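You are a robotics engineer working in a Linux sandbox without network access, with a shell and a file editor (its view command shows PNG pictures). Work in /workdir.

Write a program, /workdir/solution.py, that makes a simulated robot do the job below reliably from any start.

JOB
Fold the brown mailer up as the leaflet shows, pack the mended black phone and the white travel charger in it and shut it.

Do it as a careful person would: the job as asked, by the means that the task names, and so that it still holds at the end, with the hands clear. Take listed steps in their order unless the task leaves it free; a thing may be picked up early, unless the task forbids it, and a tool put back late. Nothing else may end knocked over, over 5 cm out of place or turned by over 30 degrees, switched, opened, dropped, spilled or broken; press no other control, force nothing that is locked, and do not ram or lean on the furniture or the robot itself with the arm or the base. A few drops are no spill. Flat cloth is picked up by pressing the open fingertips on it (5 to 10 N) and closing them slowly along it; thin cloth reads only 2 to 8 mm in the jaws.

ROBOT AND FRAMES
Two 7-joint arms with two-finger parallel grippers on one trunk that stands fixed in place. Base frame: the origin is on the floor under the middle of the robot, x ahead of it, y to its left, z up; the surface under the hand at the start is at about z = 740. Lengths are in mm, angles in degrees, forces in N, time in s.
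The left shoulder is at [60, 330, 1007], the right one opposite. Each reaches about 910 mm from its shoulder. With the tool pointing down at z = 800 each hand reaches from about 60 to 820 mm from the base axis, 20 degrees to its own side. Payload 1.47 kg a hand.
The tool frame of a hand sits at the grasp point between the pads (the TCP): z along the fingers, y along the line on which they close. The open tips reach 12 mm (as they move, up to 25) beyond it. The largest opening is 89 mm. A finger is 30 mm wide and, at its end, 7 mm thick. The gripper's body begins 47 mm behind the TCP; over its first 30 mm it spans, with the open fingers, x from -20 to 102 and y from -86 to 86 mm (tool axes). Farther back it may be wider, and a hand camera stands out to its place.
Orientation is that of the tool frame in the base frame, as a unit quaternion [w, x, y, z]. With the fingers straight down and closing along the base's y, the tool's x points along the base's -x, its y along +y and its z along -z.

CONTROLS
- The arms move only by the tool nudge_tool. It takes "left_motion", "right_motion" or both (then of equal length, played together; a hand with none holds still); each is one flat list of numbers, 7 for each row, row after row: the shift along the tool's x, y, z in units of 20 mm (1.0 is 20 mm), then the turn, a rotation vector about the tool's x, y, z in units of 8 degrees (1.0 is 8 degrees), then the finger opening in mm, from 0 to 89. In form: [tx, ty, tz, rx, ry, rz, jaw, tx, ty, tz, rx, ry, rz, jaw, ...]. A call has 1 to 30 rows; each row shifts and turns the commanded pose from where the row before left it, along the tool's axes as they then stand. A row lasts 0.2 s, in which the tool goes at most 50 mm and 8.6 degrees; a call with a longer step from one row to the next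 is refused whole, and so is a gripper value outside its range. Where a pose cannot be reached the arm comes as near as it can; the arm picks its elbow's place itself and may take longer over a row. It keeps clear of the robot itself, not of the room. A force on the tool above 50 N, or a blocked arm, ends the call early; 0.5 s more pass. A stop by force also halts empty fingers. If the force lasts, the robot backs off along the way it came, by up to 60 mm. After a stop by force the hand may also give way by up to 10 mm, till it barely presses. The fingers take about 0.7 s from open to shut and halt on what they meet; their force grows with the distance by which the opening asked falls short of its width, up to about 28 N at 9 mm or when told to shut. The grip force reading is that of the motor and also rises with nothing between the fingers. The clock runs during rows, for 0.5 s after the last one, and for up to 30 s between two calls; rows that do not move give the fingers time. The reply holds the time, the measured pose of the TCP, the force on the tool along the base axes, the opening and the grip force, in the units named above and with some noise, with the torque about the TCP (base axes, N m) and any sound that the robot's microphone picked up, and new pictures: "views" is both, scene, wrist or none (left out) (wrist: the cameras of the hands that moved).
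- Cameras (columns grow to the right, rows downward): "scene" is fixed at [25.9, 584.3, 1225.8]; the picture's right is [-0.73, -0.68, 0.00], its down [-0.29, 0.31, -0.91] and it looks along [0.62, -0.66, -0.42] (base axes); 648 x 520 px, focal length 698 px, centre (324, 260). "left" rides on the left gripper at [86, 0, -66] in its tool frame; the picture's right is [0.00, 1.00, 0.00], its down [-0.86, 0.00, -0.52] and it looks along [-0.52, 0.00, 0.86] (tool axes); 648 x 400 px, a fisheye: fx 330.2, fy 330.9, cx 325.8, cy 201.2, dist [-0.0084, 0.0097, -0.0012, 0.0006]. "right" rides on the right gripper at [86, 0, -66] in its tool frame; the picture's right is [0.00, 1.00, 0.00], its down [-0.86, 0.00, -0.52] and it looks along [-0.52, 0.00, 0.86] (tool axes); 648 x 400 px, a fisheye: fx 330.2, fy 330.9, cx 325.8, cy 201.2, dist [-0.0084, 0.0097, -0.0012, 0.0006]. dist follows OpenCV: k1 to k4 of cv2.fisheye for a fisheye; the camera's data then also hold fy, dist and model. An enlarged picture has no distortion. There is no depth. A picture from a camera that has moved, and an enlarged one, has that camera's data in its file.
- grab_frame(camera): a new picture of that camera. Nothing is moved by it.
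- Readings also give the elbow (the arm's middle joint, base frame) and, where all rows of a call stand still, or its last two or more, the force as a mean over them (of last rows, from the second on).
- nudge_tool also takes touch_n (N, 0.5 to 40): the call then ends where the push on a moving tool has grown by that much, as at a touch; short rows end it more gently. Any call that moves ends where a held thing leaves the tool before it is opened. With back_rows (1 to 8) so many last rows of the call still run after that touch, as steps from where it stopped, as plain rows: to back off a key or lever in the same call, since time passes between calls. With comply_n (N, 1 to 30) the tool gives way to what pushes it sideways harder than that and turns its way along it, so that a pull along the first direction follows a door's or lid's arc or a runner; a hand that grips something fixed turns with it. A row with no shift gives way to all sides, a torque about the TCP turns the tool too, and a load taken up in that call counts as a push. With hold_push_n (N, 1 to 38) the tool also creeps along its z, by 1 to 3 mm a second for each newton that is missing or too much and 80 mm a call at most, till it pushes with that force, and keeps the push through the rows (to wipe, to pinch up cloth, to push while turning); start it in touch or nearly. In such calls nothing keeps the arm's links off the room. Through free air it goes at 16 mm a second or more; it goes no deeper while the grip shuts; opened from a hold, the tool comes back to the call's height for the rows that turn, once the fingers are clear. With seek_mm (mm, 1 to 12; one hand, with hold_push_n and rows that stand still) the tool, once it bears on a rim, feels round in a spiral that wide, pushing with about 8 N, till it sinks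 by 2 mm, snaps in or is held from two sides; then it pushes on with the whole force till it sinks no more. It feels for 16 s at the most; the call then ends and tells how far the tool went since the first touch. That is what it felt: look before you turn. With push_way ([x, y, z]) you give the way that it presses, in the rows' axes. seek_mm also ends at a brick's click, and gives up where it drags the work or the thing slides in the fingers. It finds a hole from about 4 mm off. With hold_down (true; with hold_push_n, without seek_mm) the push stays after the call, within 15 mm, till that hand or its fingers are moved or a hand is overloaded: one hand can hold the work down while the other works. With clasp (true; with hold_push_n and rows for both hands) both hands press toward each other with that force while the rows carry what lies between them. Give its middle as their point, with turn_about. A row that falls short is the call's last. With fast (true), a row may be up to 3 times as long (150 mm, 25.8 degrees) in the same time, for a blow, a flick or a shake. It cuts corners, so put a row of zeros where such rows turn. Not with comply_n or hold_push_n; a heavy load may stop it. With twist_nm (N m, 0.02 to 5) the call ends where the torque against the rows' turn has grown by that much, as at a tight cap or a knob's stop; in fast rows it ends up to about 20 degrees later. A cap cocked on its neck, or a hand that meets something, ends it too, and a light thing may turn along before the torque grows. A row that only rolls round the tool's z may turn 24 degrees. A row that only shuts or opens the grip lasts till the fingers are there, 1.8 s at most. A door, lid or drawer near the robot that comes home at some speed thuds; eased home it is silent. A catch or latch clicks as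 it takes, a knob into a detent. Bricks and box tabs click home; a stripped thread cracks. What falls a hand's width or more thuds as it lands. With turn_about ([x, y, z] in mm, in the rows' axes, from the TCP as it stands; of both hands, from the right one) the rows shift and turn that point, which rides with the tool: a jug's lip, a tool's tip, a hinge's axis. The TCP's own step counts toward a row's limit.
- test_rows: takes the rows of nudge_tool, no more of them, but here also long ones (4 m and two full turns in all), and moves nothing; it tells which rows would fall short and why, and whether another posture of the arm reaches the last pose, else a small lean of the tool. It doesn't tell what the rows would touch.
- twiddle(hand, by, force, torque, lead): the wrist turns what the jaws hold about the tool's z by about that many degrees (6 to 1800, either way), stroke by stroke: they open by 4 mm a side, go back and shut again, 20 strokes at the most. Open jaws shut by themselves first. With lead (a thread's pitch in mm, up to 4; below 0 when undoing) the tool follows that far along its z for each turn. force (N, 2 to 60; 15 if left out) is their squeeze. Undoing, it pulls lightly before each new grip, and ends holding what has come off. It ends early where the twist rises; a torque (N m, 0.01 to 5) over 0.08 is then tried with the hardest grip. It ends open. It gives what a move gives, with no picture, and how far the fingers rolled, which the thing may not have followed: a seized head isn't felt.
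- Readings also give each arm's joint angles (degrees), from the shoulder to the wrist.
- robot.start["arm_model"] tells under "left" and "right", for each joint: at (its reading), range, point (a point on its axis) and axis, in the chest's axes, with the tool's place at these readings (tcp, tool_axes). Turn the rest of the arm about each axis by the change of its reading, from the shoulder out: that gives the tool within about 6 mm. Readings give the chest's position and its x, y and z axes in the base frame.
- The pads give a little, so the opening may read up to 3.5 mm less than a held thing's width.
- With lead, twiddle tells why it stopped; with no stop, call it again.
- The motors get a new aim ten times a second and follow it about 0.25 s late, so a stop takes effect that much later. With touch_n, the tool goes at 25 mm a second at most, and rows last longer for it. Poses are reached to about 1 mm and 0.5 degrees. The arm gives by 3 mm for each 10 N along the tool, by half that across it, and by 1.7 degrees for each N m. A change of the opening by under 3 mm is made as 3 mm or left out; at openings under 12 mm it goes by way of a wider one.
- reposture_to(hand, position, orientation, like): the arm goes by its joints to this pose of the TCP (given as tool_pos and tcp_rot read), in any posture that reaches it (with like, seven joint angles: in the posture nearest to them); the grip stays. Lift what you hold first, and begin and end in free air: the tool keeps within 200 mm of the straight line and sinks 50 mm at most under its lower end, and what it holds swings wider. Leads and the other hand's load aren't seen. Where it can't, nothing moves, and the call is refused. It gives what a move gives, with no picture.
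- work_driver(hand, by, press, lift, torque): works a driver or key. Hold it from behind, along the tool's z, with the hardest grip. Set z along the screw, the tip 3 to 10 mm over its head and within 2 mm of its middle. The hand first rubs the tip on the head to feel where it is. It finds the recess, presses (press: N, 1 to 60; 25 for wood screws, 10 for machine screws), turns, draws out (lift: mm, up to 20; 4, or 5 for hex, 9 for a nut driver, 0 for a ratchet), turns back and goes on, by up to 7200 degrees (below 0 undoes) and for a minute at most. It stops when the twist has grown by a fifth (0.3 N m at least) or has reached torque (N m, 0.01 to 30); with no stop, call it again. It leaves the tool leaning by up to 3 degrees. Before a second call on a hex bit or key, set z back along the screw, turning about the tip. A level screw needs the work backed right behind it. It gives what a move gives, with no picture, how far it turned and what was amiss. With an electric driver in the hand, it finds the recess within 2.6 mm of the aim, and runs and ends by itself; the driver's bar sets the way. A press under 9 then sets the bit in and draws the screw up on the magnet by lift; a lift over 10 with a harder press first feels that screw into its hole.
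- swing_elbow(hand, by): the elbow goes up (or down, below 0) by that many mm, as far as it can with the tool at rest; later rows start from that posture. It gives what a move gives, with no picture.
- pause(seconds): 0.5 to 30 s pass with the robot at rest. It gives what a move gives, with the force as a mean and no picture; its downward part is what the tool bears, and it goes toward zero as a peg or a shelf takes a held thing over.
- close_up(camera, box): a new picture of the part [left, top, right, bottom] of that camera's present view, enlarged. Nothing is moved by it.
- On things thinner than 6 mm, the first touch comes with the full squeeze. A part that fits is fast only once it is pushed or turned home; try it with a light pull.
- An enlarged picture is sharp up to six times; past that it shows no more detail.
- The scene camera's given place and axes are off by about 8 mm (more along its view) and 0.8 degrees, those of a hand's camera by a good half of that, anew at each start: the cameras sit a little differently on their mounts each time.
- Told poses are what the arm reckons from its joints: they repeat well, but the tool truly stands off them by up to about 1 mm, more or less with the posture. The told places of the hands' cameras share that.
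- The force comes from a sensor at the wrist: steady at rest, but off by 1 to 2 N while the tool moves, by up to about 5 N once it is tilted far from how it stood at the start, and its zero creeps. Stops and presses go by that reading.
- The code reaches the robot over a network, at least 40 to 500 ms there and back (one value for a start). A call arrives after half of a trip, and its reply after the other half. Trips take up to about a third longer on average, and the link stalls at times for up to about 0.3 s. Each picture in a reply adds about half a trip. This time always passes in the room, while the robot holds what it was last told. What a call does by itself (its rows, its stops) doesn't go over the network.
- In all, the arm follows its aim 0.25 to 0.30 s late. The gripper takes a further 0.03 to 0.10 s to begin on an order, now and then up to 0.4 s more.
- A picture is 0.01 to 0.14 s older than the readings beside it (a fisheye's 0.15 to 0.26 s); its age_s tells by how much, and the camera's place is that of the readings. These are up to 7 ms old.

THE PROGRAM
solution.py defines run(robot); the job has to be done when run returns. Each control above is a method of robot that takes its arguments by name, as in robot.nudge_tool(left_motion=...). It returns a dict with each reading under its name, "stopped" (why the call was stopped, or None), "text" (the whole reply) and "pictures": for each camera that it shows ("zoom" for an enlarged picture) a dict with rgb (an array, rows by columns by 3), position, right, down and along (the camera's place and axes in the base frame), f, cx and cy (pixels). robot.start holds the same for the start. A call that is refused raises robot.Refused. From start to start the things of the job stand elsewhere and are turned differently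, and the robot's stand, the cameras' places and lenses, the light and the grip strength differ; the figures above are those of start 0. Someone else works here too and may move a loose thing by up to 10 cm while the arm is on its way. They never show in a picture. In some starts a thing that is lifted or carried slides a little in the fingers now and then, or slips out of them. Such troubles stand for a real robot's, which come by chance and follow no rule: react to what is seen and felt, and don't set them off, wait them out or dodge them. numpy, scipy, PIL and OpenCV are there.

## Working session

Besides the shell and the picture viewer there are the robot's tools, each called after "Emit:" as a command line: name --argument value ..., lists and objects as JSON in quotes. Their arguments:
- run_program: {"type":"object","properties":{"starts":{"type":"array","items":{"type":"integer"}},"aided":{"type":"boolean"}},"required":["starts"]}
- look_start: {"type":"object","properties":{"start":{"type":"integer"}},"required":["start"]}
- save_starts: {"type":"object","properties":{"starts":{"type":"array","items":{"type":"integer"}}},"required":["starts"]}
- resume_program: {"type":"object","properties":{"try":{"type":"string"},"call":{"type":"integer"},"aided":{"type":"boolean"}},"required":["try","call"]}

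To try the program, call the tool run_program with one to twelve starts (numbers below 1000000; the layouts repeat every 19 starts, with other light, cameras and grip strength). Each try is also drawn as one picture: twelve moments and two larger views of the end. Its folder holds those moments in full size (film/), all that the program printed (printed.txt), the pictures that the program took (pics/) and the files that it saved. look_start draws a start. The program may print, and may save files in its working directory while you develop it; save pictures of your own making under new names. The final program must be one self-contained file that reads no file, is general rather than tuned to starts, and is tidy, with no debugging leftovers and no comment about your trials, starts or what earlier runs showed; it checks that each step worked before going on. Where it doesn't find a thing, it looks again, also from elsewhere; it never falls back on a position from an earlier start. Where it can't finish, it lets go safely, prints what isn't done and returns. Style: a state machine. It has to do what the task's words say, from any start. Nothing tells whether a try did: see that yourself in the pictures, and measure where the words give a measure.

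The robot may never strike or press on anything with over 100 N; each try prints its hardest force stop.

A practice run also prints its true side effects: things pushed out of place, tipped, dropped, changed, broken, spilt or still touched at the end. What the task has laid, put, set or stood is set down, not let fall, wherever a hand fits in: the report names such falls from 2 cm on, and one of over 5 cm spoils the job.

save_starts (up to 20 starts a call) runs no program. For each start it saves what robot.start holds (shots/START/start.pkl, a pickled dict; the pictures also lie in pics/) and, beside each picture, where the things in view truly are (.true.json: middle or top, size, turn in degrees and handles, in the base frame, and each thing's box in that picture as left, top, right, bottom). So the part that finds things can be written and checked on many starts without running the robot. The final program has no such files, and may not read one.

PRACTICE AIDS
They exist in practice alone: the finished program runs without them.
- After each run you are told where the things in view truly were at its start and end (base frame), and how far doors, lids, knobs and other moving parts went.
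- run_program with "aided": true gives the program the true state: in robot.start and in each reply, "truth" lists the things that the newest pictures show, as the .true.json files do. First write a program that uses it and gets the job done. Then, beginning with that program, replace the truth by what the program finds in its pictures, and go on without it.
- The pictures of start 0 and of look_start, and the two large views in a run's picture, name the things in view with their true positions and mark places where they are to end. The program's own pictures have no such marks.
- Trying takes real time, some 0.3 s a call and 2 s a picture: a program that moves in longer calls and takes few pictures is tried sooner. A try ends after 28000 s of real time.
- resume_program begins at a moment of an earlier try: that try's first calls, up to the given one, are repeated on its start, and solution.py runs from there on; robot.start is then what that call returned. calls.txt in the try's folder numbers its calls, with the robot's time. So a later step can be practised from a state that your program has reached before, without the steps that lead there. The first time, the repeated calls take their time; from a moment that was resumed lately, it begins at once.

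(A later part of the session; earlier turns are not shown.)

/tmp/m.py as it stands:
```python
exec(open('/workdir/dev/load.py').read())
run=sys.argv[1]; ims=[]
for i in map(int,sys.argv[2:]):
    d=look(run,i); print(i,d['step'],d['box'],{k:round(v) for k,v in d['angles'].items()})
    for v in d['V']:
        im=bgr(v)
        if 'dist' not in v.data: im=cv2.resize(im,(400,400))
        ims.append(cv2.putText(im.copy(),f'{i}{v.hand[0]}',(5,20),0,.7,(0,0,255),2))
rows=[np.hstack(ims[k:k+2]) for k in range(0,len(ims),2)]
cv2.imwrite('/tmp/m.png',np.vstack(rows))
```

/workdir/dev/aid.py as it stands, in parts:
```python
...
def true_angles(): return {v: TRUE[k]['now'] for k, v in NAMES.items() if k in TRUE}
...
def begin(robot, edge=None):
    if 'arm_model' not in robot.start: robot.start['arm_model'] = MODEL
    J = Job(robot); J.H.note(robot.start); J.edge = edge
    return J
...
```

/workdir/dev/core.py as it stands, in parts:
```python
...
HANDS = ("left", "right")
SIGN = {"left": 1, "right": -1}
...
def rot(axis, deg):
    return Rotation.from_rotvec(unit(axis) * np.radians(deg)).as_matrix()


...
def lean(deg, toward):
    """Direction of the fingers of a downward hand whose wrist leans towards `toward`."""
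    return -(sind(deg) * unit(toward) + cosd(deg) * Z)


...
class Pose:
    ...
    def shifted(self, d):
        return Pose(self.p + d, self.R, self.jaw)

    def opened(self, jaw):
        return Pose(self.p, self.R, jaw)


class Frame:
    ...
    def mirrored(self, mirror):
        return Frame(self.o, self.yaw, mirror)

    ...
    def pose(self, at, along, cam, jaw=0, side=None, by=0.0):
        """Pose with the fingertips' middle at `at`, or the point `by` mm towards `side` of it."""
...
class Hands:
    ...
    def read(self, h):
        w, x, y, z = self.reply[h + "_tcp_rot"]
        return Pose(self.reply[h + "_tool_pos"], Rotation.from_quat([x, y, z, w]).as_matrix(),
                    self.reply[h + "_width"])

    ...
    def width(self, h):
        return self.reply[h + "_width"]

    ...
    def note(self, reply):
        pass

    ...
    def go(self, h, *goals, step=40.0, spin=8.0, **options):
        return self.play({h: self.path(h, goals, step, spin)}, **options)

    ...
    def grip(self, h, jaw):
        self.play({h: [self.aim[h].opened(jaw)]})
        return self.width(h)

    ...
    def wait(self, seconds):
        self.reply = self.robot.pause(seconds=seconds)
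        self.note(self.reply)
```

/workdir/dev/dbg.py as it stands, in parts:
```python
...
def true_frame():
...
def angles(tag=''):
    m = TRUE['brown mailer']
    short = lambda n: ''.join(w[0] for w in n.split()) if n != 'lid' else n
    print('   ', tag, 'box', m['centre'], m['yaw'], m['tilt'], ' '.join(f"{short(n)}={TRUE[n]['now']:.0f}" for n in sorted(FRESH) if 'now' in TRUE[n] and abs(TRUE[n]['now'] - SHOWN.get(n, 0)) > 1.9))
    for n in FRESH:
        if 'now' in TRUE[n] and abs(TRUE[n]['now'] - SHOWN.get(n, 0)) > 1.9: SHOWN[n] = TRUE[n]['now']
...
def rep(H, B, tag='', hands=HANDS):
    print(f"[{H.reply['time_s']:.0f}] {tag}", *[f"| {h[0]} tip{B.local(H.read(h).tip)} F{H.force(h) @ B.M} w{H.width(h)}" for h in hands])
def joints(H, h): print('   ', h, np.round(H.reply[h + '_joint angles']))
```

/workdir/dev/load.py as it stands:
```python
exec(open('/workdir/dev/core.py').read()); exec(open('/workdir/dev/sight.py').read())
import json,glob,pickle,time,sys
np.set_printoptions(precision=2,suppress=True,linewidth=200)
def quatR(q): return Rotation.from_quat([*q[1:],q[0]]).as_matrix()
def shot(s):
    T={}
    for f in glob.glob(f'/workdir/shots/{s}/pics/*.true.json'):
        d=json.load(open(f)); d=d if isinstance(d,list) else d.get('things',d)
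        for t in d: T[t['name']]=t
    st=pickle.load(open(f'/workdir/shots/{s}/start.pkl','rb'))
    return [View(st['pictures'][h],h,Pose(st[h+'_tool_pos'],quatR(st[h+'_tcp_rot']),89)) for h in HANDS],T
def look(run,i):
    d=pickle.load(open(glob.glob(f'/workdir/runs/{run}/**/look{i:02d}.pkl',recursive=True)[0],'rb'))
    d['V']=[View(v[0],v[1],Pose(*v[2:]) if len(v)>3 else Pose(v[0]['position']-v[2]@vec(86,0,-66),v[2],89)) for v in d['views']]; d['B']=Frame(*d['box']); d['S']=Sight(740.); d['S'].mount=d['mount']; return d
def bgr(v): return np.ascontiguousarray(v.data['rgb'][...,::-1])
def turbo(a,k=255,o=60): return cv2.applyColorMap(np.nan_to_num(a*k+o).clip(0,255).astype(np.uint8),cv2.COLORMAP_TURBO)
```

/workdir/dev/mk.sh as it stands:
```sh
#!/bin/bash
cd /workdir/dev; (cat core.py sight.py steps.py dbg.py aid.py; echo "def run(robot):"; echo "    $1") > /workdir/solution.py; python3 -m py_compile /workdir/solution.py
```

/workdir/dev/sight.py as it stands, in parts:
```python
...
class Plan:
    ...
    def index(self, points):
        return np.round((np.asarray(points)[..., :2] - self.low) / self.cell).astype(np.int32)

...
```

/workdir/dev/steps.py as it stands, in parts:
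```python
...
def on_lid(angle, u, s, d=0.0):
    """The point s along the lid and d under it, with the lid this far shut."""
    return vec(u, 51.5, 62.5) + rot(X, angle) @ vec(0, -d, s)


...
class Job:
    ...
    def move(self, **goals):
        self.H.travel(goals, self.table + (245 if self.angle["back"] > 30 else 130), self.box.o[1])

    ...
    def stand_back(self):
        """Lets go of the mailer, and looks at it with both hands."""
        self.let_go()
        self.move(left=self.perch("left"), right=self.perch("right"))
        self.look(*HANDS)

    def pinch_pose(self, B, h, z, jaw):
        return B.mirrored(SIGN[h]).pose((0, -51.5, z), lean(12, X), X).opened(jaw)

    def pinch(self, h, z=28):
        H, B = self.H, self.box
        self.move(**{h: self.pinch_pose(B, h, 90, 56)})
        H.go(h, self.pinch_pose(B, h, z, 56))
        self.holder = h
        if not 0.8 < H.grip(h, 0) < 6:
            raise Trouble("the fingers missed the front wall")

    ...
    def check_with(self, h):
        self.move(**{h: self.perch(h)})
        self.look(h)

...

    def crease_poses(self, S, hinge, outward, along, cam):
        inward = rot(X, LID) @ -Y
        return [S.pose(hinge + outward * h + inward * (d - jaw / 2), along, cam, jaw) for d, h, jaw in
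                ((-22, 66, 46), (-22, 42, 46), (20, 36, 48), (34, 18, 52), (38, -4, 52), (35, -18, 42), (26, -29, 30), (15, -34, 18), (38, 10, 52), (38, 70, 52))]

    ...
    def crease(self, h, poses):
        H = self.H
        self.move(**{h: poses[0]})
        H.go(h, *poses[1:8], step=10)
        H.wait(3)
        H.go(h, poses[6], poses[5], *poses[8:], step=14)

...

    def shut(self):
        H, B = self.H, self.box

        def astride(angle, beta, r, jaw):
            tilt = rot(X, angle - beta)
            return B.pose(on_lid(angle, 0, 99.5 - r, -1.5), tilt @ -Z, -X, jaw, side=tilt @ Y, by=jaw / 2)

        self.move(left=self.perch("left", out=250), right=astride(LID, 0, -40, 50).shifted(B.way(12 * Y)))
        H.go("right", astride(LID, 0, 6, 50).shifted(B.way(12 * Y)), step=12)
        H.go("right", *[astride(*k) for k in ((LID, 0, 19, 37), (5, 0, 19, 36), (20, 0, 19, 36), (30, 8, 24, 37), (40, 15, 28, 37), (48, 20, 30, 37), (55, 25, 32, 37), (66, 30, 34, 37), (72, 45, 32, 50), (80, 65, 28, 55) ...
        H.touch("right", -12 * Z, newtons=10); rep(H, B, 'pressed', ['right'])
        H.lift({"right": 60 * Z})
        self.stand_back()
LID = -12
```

View /tmp/m.png

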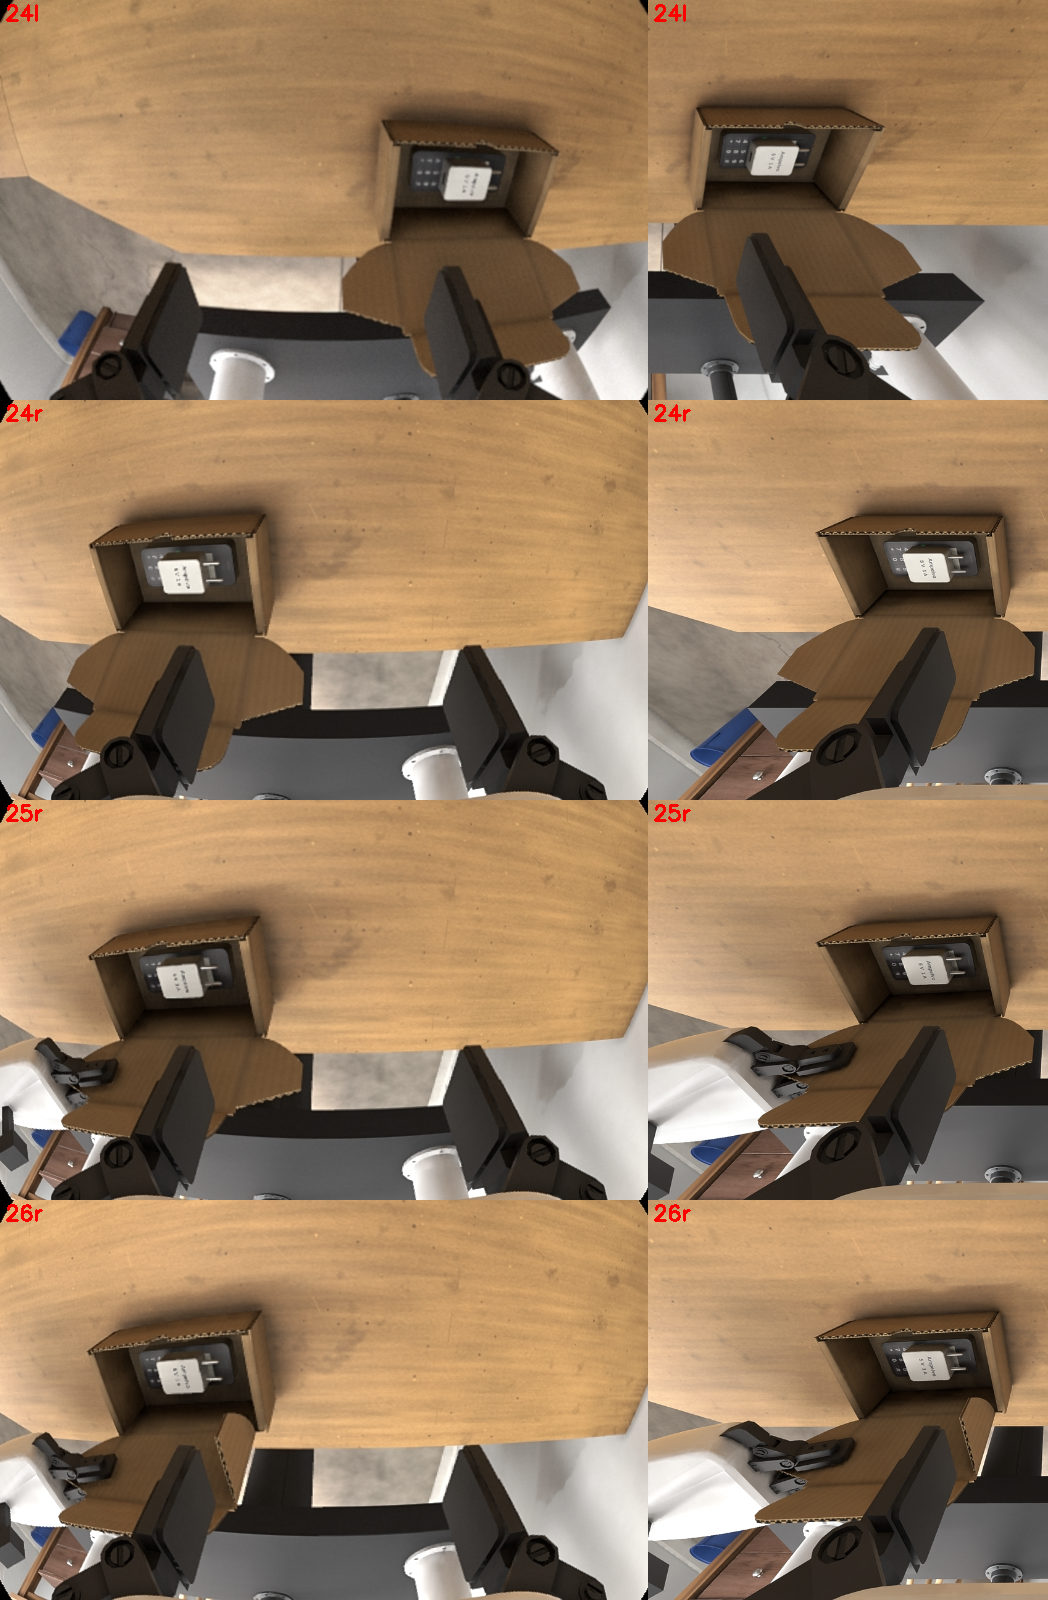

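```bash
cd /workdir/dev; cat clr.py; python3 /tmp/m.py 037_start6 28 29
```

```text
exec(open('/workdir/dev/core.py').read())
import itertools
from scipy.spatial import ConvexHull, cKDTree
from scipy.optimize import nnls
A=vec
def prism(yz, x0, x1): return np.array([(x, y, z) for x in (x0, x1) for y, z in yz], float)
def cuboid(c, h): return np.array([np.array(c) + np.array(s) * h for s in itertools.product((-1, 1), repeat=3)], float)
def bar(a, b, r, x):
    a, b = np.array(a, float), np.array(b, float); d = unit(b - a); n = np.array([-d[1], d[0]])
    return prism([a - d * r * .7 + n * r * .7, a - d * r * .7 - n * r * .7, a + n * r, a - n * r, b + n * r, b - n * r, b + d * r * .7 + n * r * .7, b + d * r * .7 - n * r * .7], -x, x)
def gripper(P):
    w=P.jaw; t = tip_reach(w); h = w / 2; parts = {}
    for s in (1, -1):
        m = np.array([1, s, 1])
        parts['pad%d' % s] = prism([(h, t), (h + 4, t), (h + 7, t - 3), (h + 7, t - 38), (h, t - 38)], -15, 15) * m
        parts['fing%d' % s] = prism([(h + 6, t - 8), (h + 12, t - 12), (h + 14, t - 34), (h + 32, t - 57), (h + 32, t - 65), (h + 24, t - 67), (h + 4, t - 48), (h + 1, t - 38)], -10, 10) * m
        parts['outer%d' % s] = bar((35, -91), (h + 26, t - 61), 10, 9) * m
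        parts['inner%d' % s] = bar((20, -76), (h + 11, t - 46), 6, 16) * m
    parts['body'] = np.vstack([cuboid((0, 0, -49), A(20, 52, 2)), cuboid((0, 0, -70), A(22, 54, 2)), cuboid((0, 0, -125), A(30, 42, 2))])
    ring = np.array([(40 * cosd(a), 40 * sind(a)) for a in range(0, 360, 30)])
    parts['wrist'] = np.array([(x, y, z) for x, y in ring for z in (-125, -290)])
    parts['cam'] = cuboid((0, 0, 0), A(12, 13, 12)) @ rot(Y, -31).T + A(92, 0, -76)
    parts['strut'] = np.vstack([cuboid((30, 0, -122), A(4, 5, 4)), cuboid((88, 0, -80), A(4, 5, 4))])
    parts['rear'] = cuboid((-45, 0, -105), A(10, 20, 18))
    return {k: v @ P.R.T + P.p for k, v in parts.items()}
def dist(a, b):
    ca=a.mean(0); a=a-ca; b=b-ca
    M=np.vstack([np.c_[a.T,-b.T], 1e3*np.r_[np.ones(len(a)),np.zeros(len(b))], 1e3*np.r_[np.zeros(len(a)),np.ones(len(b))]])
    x,r=nnls(M,np.r_[0,0,0,1e3,1e3],maxiter=2000); return np.linalg.norm(M[:3]@x)
def gap(G, Hh, n=2):
    out=sorted((dist(a,b),i,j) for i,a in G.items() for j,b in Hh.items())
    return ' '.join(f'{i}/{j}:{d:.1f}' for d,i,j in out[:n])
def mailer(bw=0,fw=0,lid=0,tf=0,e=0,ow=0,top=0,iw=0,wing=0,fe=None):
    P={}
    def slab(xy,T):
        p=np.array([(x,y,z) for x,y in xy for z in (0,3)],float)
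        for (pt,ax,a) in T[::-1]:
            c=vec(*pt,1.5); p=(p-c)@rot(ax,a).T+c
        return p
    rect=lambda u0,u1,v0,v1:[(u0,v0),(u1,v0),(u1,v1),(u0,v1)]
    Tb=[((0,51.5),X,bw)];Tf=[((0,-51.5),-X,fw)];Tl=Tb+[((0,112.5),X,lid)]
    P['bw']=slab(rect(-85,85,51.5,112.5),Tb);P['fw']=slab(rect(-85,85,-112.5,-51.5),Tf);P['lid']=slab(rect(-77,77,112.5,212),Tl)
    P['tf']=slab([(-73,212),(73,212),(73,250),(57,268),(-57,268),(-73,250)],Tl+[((0,212),X,tf)])
    for s,n in((1,'+'),(-1,'-')):
        m=lambda xy,w=1:[(s*x,w*y) for x,y in xy]
        ear=[(85,111),(107,109.5),(132,95),(132,58.5),(129,55),(85,55)]
        P['be'+n]=slab(m(ear),Tb+[((85*s,0),-s*Y,e)]);P['fe'+n]=slab(m(ear,-1),Tf+[((85*s,0),-s*Y,e if fe is None else fe)])
        P['wing'+n]=slab(m([(77,115),(100,123),(118,140),(129.5,158),(129.5,188),(77,206)]),Tl+[((77*s,0),-s*Y,wing)])
        T=[((88.3*s,0),-s*Y,ow)];P['ow'+n]=slab(m(rect(88.3,149.5,-53,53)),T)
        T=T+[((149.5*s,0),-s*Y,top)];P['top'+n]=slab(m(rect(149.5,156,-50,50)),T)
        T=T+[((156*s,0),-s*Y,iw)];P['iw'+n]=slab(m([(156,-50),(215,-46),(215,46),(156,50)]),T)
    return P
def on_arc(angle, r, off=0.0, u=0.0): return vec(u, r * cosd(angle) + off * sind(angle), 1.5 + r * sind(angle) - off * cosd(angle))
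def pad(F, at, tilt, cam, jaw=40): return F.pose(at, lean(tilt, Y), cam, jaw, side=Y, by=jaw / 2)
B=Frame((0,0,0),0)
28 lid_flaps (array([467.67,  30.33, 740.  ]), np.float64(92.95541891308388)) {'back': 90, 'front': 90, 'lid': 0, 'tuck': 67, 'right back ear': 89, 'right front ear': 89, 'right wing': 98, 'right wall': 90, 'right ridge': 91, 'right lining': 88, 'left back ear': 89, 'left front ear': 89, 'left wing': 0, 'left wall': 90, 'left ridge': 90, 'left lining': 89}
29 last_wing (array([457.14,  33.11, 740.  ]), np.float64(92.84132002870288)) {'back': 90, 'front': 81, 'lid': 32, 'tuck': 116, 'right back ear': 89, 'right front ear': 90, 'right wing': 98, 'right wall': 90, 'right ridge': 81, 'right lining': 98, 'left back ear': 89, 'left front ear': 90, 'left wing': 0, 'left wall': 90, 'left ridge': 81, 'left lining': 98}
```

View /tmp/m.png

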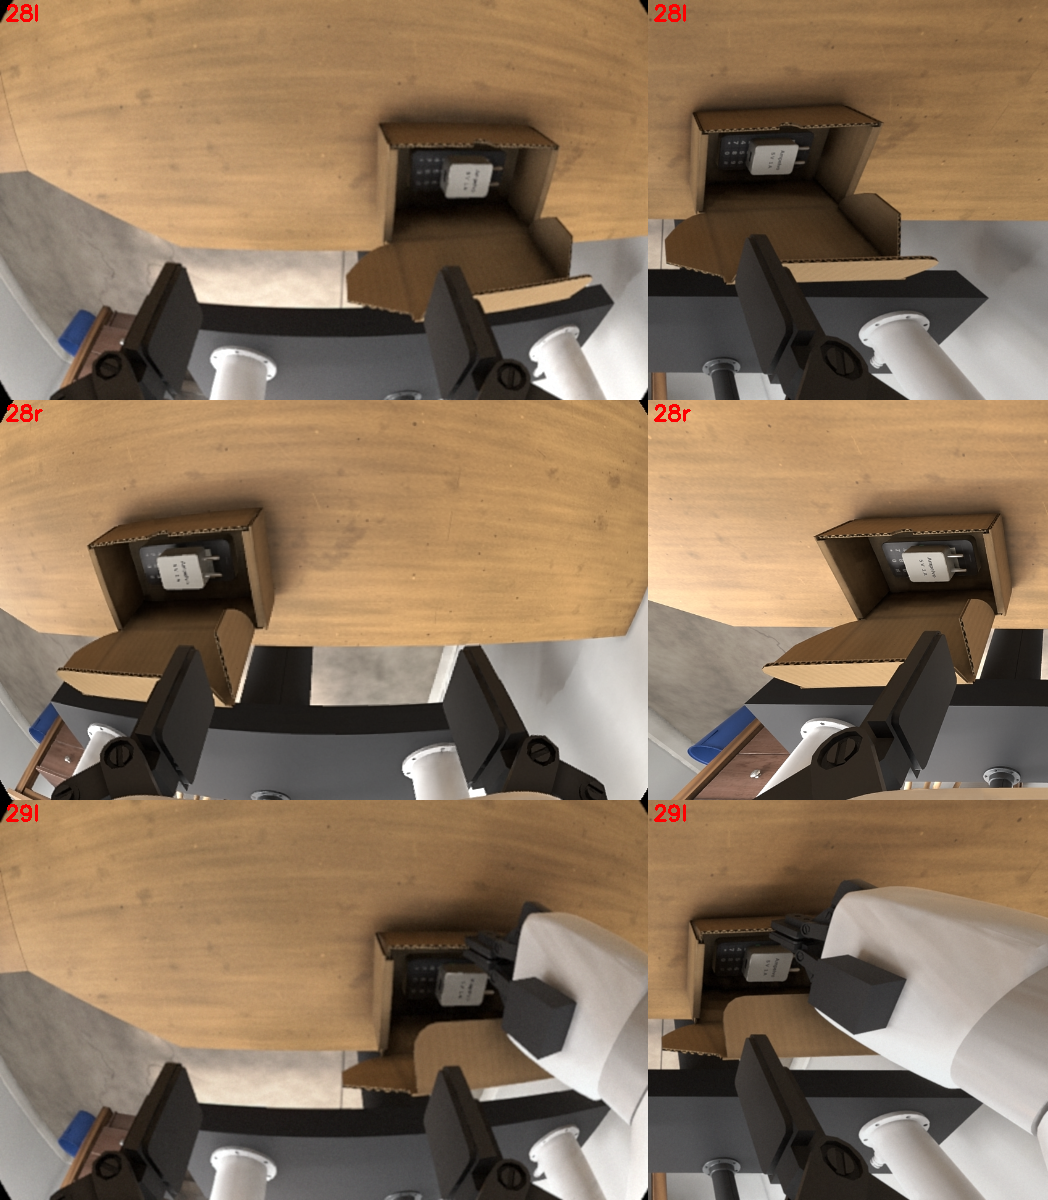

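```bash
cd /workdir/dev; cp steps.py old/steps_v2.py; python3 - <<'E'
s=open('steps.py').read()
a=s.index("    def crease_poses"); b=s.index("    def shut(self)")
new='''    def crease(self, h, F, lid, hinge, outward, along, cam):
        """Folds a flap of the standing lid forwards with one finger, and squeezes it against the lid."""
        H, L = self.H, rot(X, lid)
        poses = [F.pose(on_lid(lid, *hinge) + L @ (outward * out - Y * (ahead - jaw / 2)), L @ along, L @ cam, jaw)
                 for ahead, out, jaw in CREASE]
        self.move(**{h: poses[0]})
        H.go(h, *poses[1:8], step=10, views='wrist'); angles('max'); rep(H, F)
        H.wait(3)
        H.go(h, poses[6], poses[5], *poses[8:], step=14)

    def fold_wing(self, h, lid):
        self.crease(h, self.box.mirrored(SIGN[h]), lid, (77, 46), X, lean(75, X), Z)

    def lid_flaps(self):
        H, B = self.H, self.box
        L = rot(X, LID)
        along = L @ lean(75, X)

        def clamp(back, jaw):
            return B.pose(on_lid(LID, 63, 58) - along * back, along, L @ Z).opened(jaw)

        self.move(left=clamp(90, 70))
        H.go("left", clamp(0, 70), step=20)
        print('clamp', H.grip("left", 0))
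        self.look("right")
        self.fold_wing("right", LID)
        self.check_with("right")
        self.crease("right", self.box, LID, (10, 99.5), Z, -Z, -X); joints(H, 'right')
        self.check_with("right")
        H.grip("left", 46)
        H.go("left", clamp(90, 46))
        self.stand_back()

    def last_wing(self):
        H, B = self.H, self.box
        way = [self.pinch_pose(B, "right", z, 40).shifted(B.way(v * Y)) for v, z in ((-70, 76), (-10, 76), (-8, 36), (0, 36))]
        self.move(right=way[0])
        H.go("right", *way[1:], step=20)
        print('pinch', H.grip("right", 0))
        self.look("left")
        self.fold_wing("left", self.angle["lid"])
        self.check_with("left")
        H.grip("right", 40)
        H.go("right", *way[::-1], step=20)
        self.stand_back()

'''
s=s[:a]+new+s[b:]
s=s.replace("""        H, B = self.H, self.box

        def astride(""","""        H, B, LID = self.H, self.box, self.angle["lid"]

        def astride(""")
s+='''
CREASE = ((-22, 66, 46), (-22, 42, 46), (20, 36, 48), (34, 18, 52), (38, -4, 52), (35, -18, 42), (26, -29, 30), (15, -34, 18), (38, 10, 52), (38, 70, 52))
'''
open('steps.py','w').write(s)
E
cat >> aid.py <<'E'
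def resume(robot, edge, mount, holder=None):
    J = begin(robot, edge); J.sight.mount = {h: np.array(m, float) for h, m in zip(HANDS, mount)}; J.holder = holder
    for h in HANDS:
        if J.H.width(h) < 6: J.H.aim[h].jaw = 0
    for c in ('scene', 'left', 'right'): J.H.note(robot.grab_frame(camera=c))
    J.box = true_frame(); J.angle.update(true_angles()); angles('resume')
    return J
E
./mk.sh "attempt(resume(robot, 351, ([2.6,6.9,-3.8,0.3,-0.3,-0.1],[-6.8,-2.3,-5.8,-0.3,0,-0.1])), 'lid_flaps', 'last_wing', 'shut')"
```

```text
(no output)
```

Emit:
resume_program --try "037_start6" --call 318 --aided true

```text
start 6: the program ran to its end; ended at 692 s after 82 calls; force stops 0; side effects: none; picture: runs/038_start6/film.png
truly, at the start (base frame, mm): brown mailer middle [570.0, 65.0, 741.0], turned 177.0 degrees; mended black phone middle [557.0, -279.0, 748.0], turned 142.0 degrees; brown mailer inside top [570.0, 61.0, 743.0], turned 177.0 degrees; white travel charger middle [548.0, 339.0, 751.0], turned 50.0 degrees; brown mailer right lid wing middle [462.0, -92.0, 741.0], turned to 0.0 degrees (shut 90.0, open 0.0); brown mailer right front ear middle [467.0, 151.0, 741.0], turned to -0.0 degrees (shut 90.0, open 0.0); brown mailer right back ear middle [458.0, -9.0, 741.0], turned to 0.0 degrees (shut 90.0, open 0.0); brown mailer tuck flap middle [557.0, -174.0, 741.0], turned to -0.0 degrees (shut 90.0, open 0.0); brown mailer lid middle [561.0, -97.0, 741.0], turned to -0.0 degrees (shut 90.0, open 0.0); brown mailer right wall top middle [417.0, 74.0, 741.0], turned to -0.0 degrees (shut 90.0, open 0.0); brown mailer right inner wall middle [384.0, 75.0, 741.0], turned to -0.0 degrees (shut 90.0, open 0.0); brown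 mailer right outer wall middle [451.0, 72.0, 741.0], turned to -0.0 degrees (shut 90.0, open 0.0); brown mailer back wall middle [565.0, -17.0, 741.0], turned to -0.0 degrees (shut 90.0, open 0.0); brown mailer front wall middle [575.0, 147.0, 741.0], turned to 0.0 degrees (shut 90.0, open 0.0); brown mailer left lid wing middle [660.0, -103.0, 741.0], turned to 0.0 degrees (shut 90.0, open 0.0); brown mailer left back ear middle [673.0, -21.0, 741.0], turned to 0.0 degrees (shut 90.0, open 0.0)
truly, at the end (base frame, mm): brown mailer middle [485.0, 28.0, 741.0], turned 90.0 degrees; brown mailer right wall top middle [484.0, 113.0, 803.0], turned to 90.2 degrees (shut 90.0, open 0.0); brown mailer left wall top middle [486.0, -57.0, 802.0], turned to 91.0 degrees (shut 90.0, open 0.0); brown mailer right front ear middle [514.0, 113.0, 771.0], turned to 89.4 degrees (shut 90.0, open 0.0); brown mailer right lid wing middle [483.0, 105.0, 778.0], turned to 89.2 degrees (shut 90.0, open 0.0); brown mailer left front ear middle [515.0, -57.0, 771.0], turned to 89.4 degrees (shut 90.0, open 0.0); brown mailer left lid wing middle [485.0, -49.0, 778.0], turned to 91.0 degrees (shut 90.0, open 0.0); brown mailer right outer wall middle [484.0, 116.0, 772.0], turned to 89.5 degrees (shut 90.0, open 0.0); brown mailer left outer wall middle [486.0, -61.0, 772.0], turned to 89.5 degrees (shut 90.0, open 0.0); brown mailer right inner wall middle [484.0, 109.0, 773.0], turned to 89.1 degrees (shut 90.0, open 0.0); brown mailer left inner wall middle [486.0, -54.0, 773.0], turned to 88.3 degrees (shut 90.0, open 0.0); brown mailer lid middle [485.0, 28.0, 801.0], turned to 90.9 degrees (shut 90.0, open 0.0); brown mailer front wall middle [537.0, 28.0, 772.0], turned to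 89.2 degrees (shut 90.0, open 0.0); brown mailer tuck flap middle [534.0, 28.0, 772.0], turned to 88.7 degrees (shut 90.0, open 0.0); brown mailer back wall middle [434.0, 27.0, 772.0], turned to 91.2 degrees (shut 90.0, open 0.0); mailer leaflet middle [923.0, 0.0, 873.0], turned -90.0 degrees
truly, parts that move: brown mailer right lid wing turns from 90 (shut) to 0 (open) degrees: 0 at the start, 0 to 159.9 on the way, 89.2 at the end; brown mailer right front ear turns from 90 (shut) to 0 (open) degrees: -0 at the start, -20.2 to 154.6 on the way, 89.4 at the end; brown mailer right back ear turns from 90 (shut) to 0 (open) degrees: 0 at the start, -56.8 to 155.2 on the way, 89.4 at the end; brown mailer tuck flap turns from 90 (shut) to 0 (open) degrees: -0 at the start, -0 to 151.5 on the way, 88.7 at the end; brown mailer lid turns from 90 (shut) to 0 (open) degrees: -0 at the start, -27.2 to 91.4 on the way, 90.9 at the end; brown mailer right wall top turns from 90 (shut) to 0 (open) degrees: -0 at the start, -0 to 99.1 on the way, 90.2 at the end; brown mailer right inner wall turns from 90 (shut) to 0 (open) degrees: -0 at the start, -0 to 108.1 on the way, 89.1 at the end; brown mailer right outer wall turns from 90 (shut) to 0 (open) degrees: -0 at the start, -0 to 90.3 on the way, 89.5 at the end
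    resume box [477.0, 27.0, 741.0] 90.0 0 lfe=89 liw=88 low=90 lwt=92 lid=-13 rfe=89 riw=89 row=90 rwt=91 tf=27
== lid_flaps t=551
clamp 2.7
    look0 box [477.0, 27.0, 741.0] 90.0 0 bw=89 fw=89 lid=-11 rbe=89
    max box [477.0, 29.0, 742.0] 90.0 0 lbe=89 llw=159
[573]  | l tip[-62.7  64.9 119.1] F[-1.9 -0.4 -0.9] w2.7 | r tip[ 42.9  55.1 108.6] F[ 0.9 -0.8  0.1] w17.6
    look1 box [477.0, 28.0, 742.0] 90.0 0 llw=91
    max box [478.0, 29.0, 742.0] 91.0 0 tf=152
[597]  | l tip[ 62.3  63.4 118.8] F[ 0.8 -2.4 -0.8] w3.1 | r tip[ 11.   57.8 132.2] F[2.  1.3 4.7] w18.7
    right [ 36.  -1.  15. 116. -11.  57. 146.]
    look2 box [477.0, 28.0, 742.0] 90.0 0 tf=87
    look3 box [476.0, 28.0, 741.0] 90.0 0 
== last_wing t=620
pinch 2.7
    look4 box [476.0, 28.0, 741.0] 90.0 0 
    max box [476.0, 27.0, 742.0] 91.0 0 rlw=160
[642]  | l tip[ 42.8  55.  108.9] F[ 1.7 -0.9 -1.1] w16.0 | r tip[ -0.  -51.7  36.7] F[-1.   0.4 -0.5] w3.1
    look5 box [476.0, 27.0, 742.0] 90.0 0 
    look6 box [476.0, 27.0, 741.0] 90.0 0 rlw=89
== shut t=665
[684] pressed | r tip[  0.6 -51.9  58.3] F[-0.5  3.   8.6] w56.6
    look7 box [485.0, 28.0, 741.0] 90.0 0 bw=91 lid=91
```

```bash
cd /workdir; ls runs | tail -3; ls runs/038_start6 runs/038_start6/film; cp dev/steps.py dev/old/steps_v3.py; grep -n "def crease" -A10 dev/steps.py | head -20
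```

```text
037_start6
037_start8
038_start6
runs/038_start6:
calls.txt
film
film.png
look00.pkl
look01.pkl
look02.pkl
look03.pkl
look04.pkl
look05.pkl
look06.pkl
look07.pkl
pics
printed.txt
solution.py

runs/038_start6/film:
00_0s.png
01_27s.png
02_61s.png
03_90s.png
04_118s.png
05_176s.png
06_225s.png
07_318s.png
08_397s.png
09_490s.png
10_645s.png
11_692s.png
468:    def crease(self, h, F, lid, hinge, outward, along, cam):
469-        """Folds a flap of the standing lid forwards with one finger, and squeezes it against the lid."""
470-        H, L = self.H, rot(X, lid)
471-        poses = [F.pose(on_lid(lid, *hinge) + L @ (outward * out - Y * (ahead - jaw / 2)), L @ along, L @ cam, jaw)
472-                 for ahead, out, jaw in CREASE]
473-        self.move(**{h: poses[0]})
474-        H.go(h, *poses[1:8], step=10, views='wrist'); angles('max'); rep(H, F)
475-        H.wait(3)
476-        H.go(h, poses[6], poses[5], *poses[8:], step=14)
477-
478-    def fold_wing(self, h, lid):
```

View /workdir/runs/038_start6/film.png

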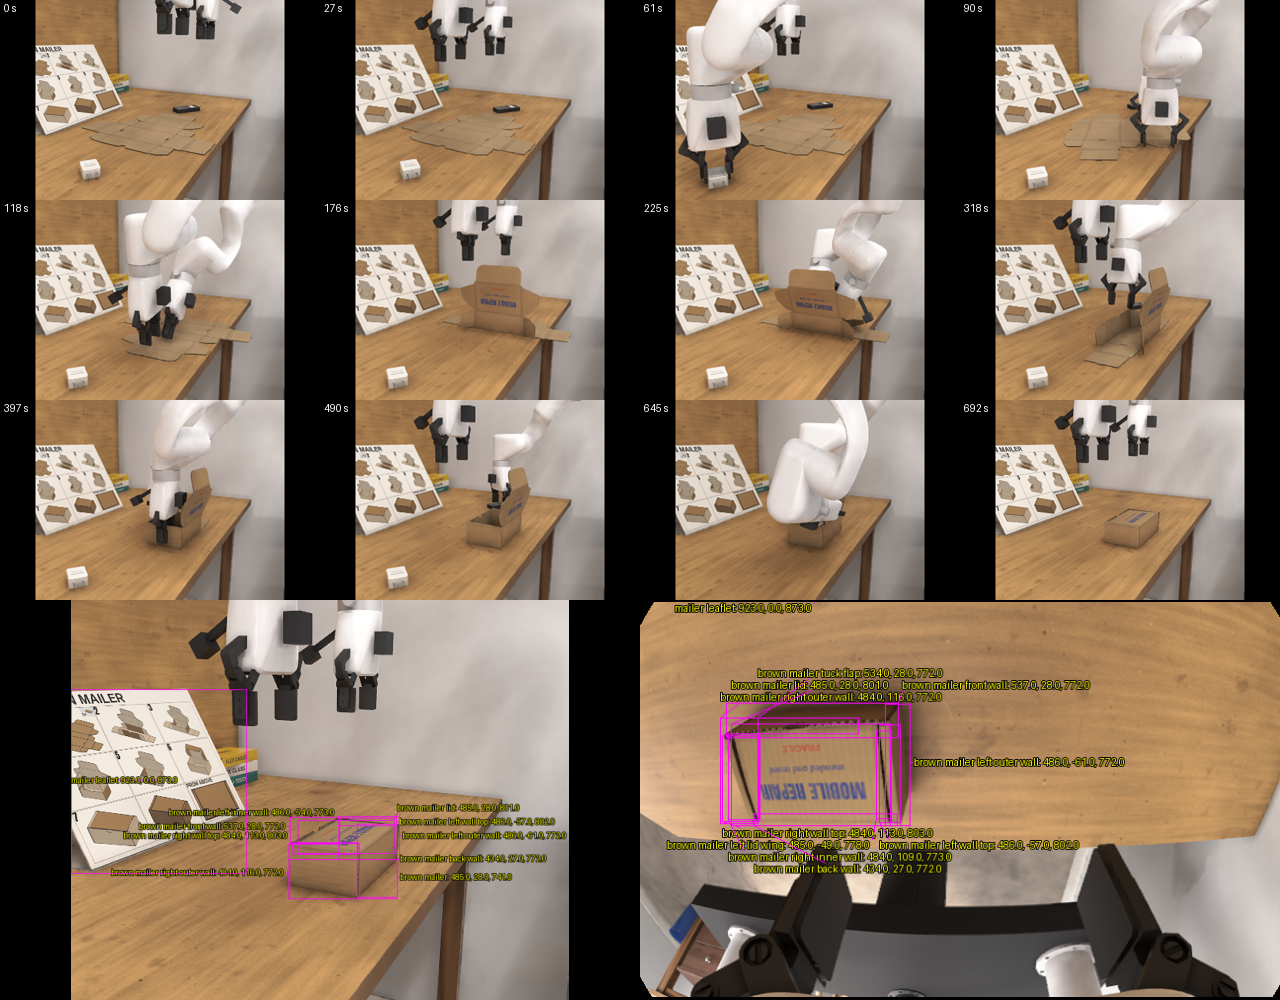

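```bash
cd /workdir/dev; cat > /tmp/m2.py <<'E'
exec(open('/workdir/dev/load.py').read())
run=sys.argv[1]; ims=[]
for i in map(int,sys.argv[2:]):
    d=look(run,i)
    for v in d['V']:
        if 'dist' in v.data:
            ims.append(cv2.putText(cv2.resize(bgr(v),(486,300),interpolation=cv2.INTER_AREA),f'{i}{v.hand[0]} {d["step"]}',(5,20),0,.6,(0,0,255),2))
while len(ims)%3: ims.append(ims[0]*0)
cv2.imwrite('/tmp/m.png',np.vstack([np.hstack(ims[k:k+3]) for k in range(0,len(ims),3)]))
E
python3 /tmp/m2.py 037_start6 6 7 8 9 10 11 12 13 14 16 17
```

```text
(no output)
```

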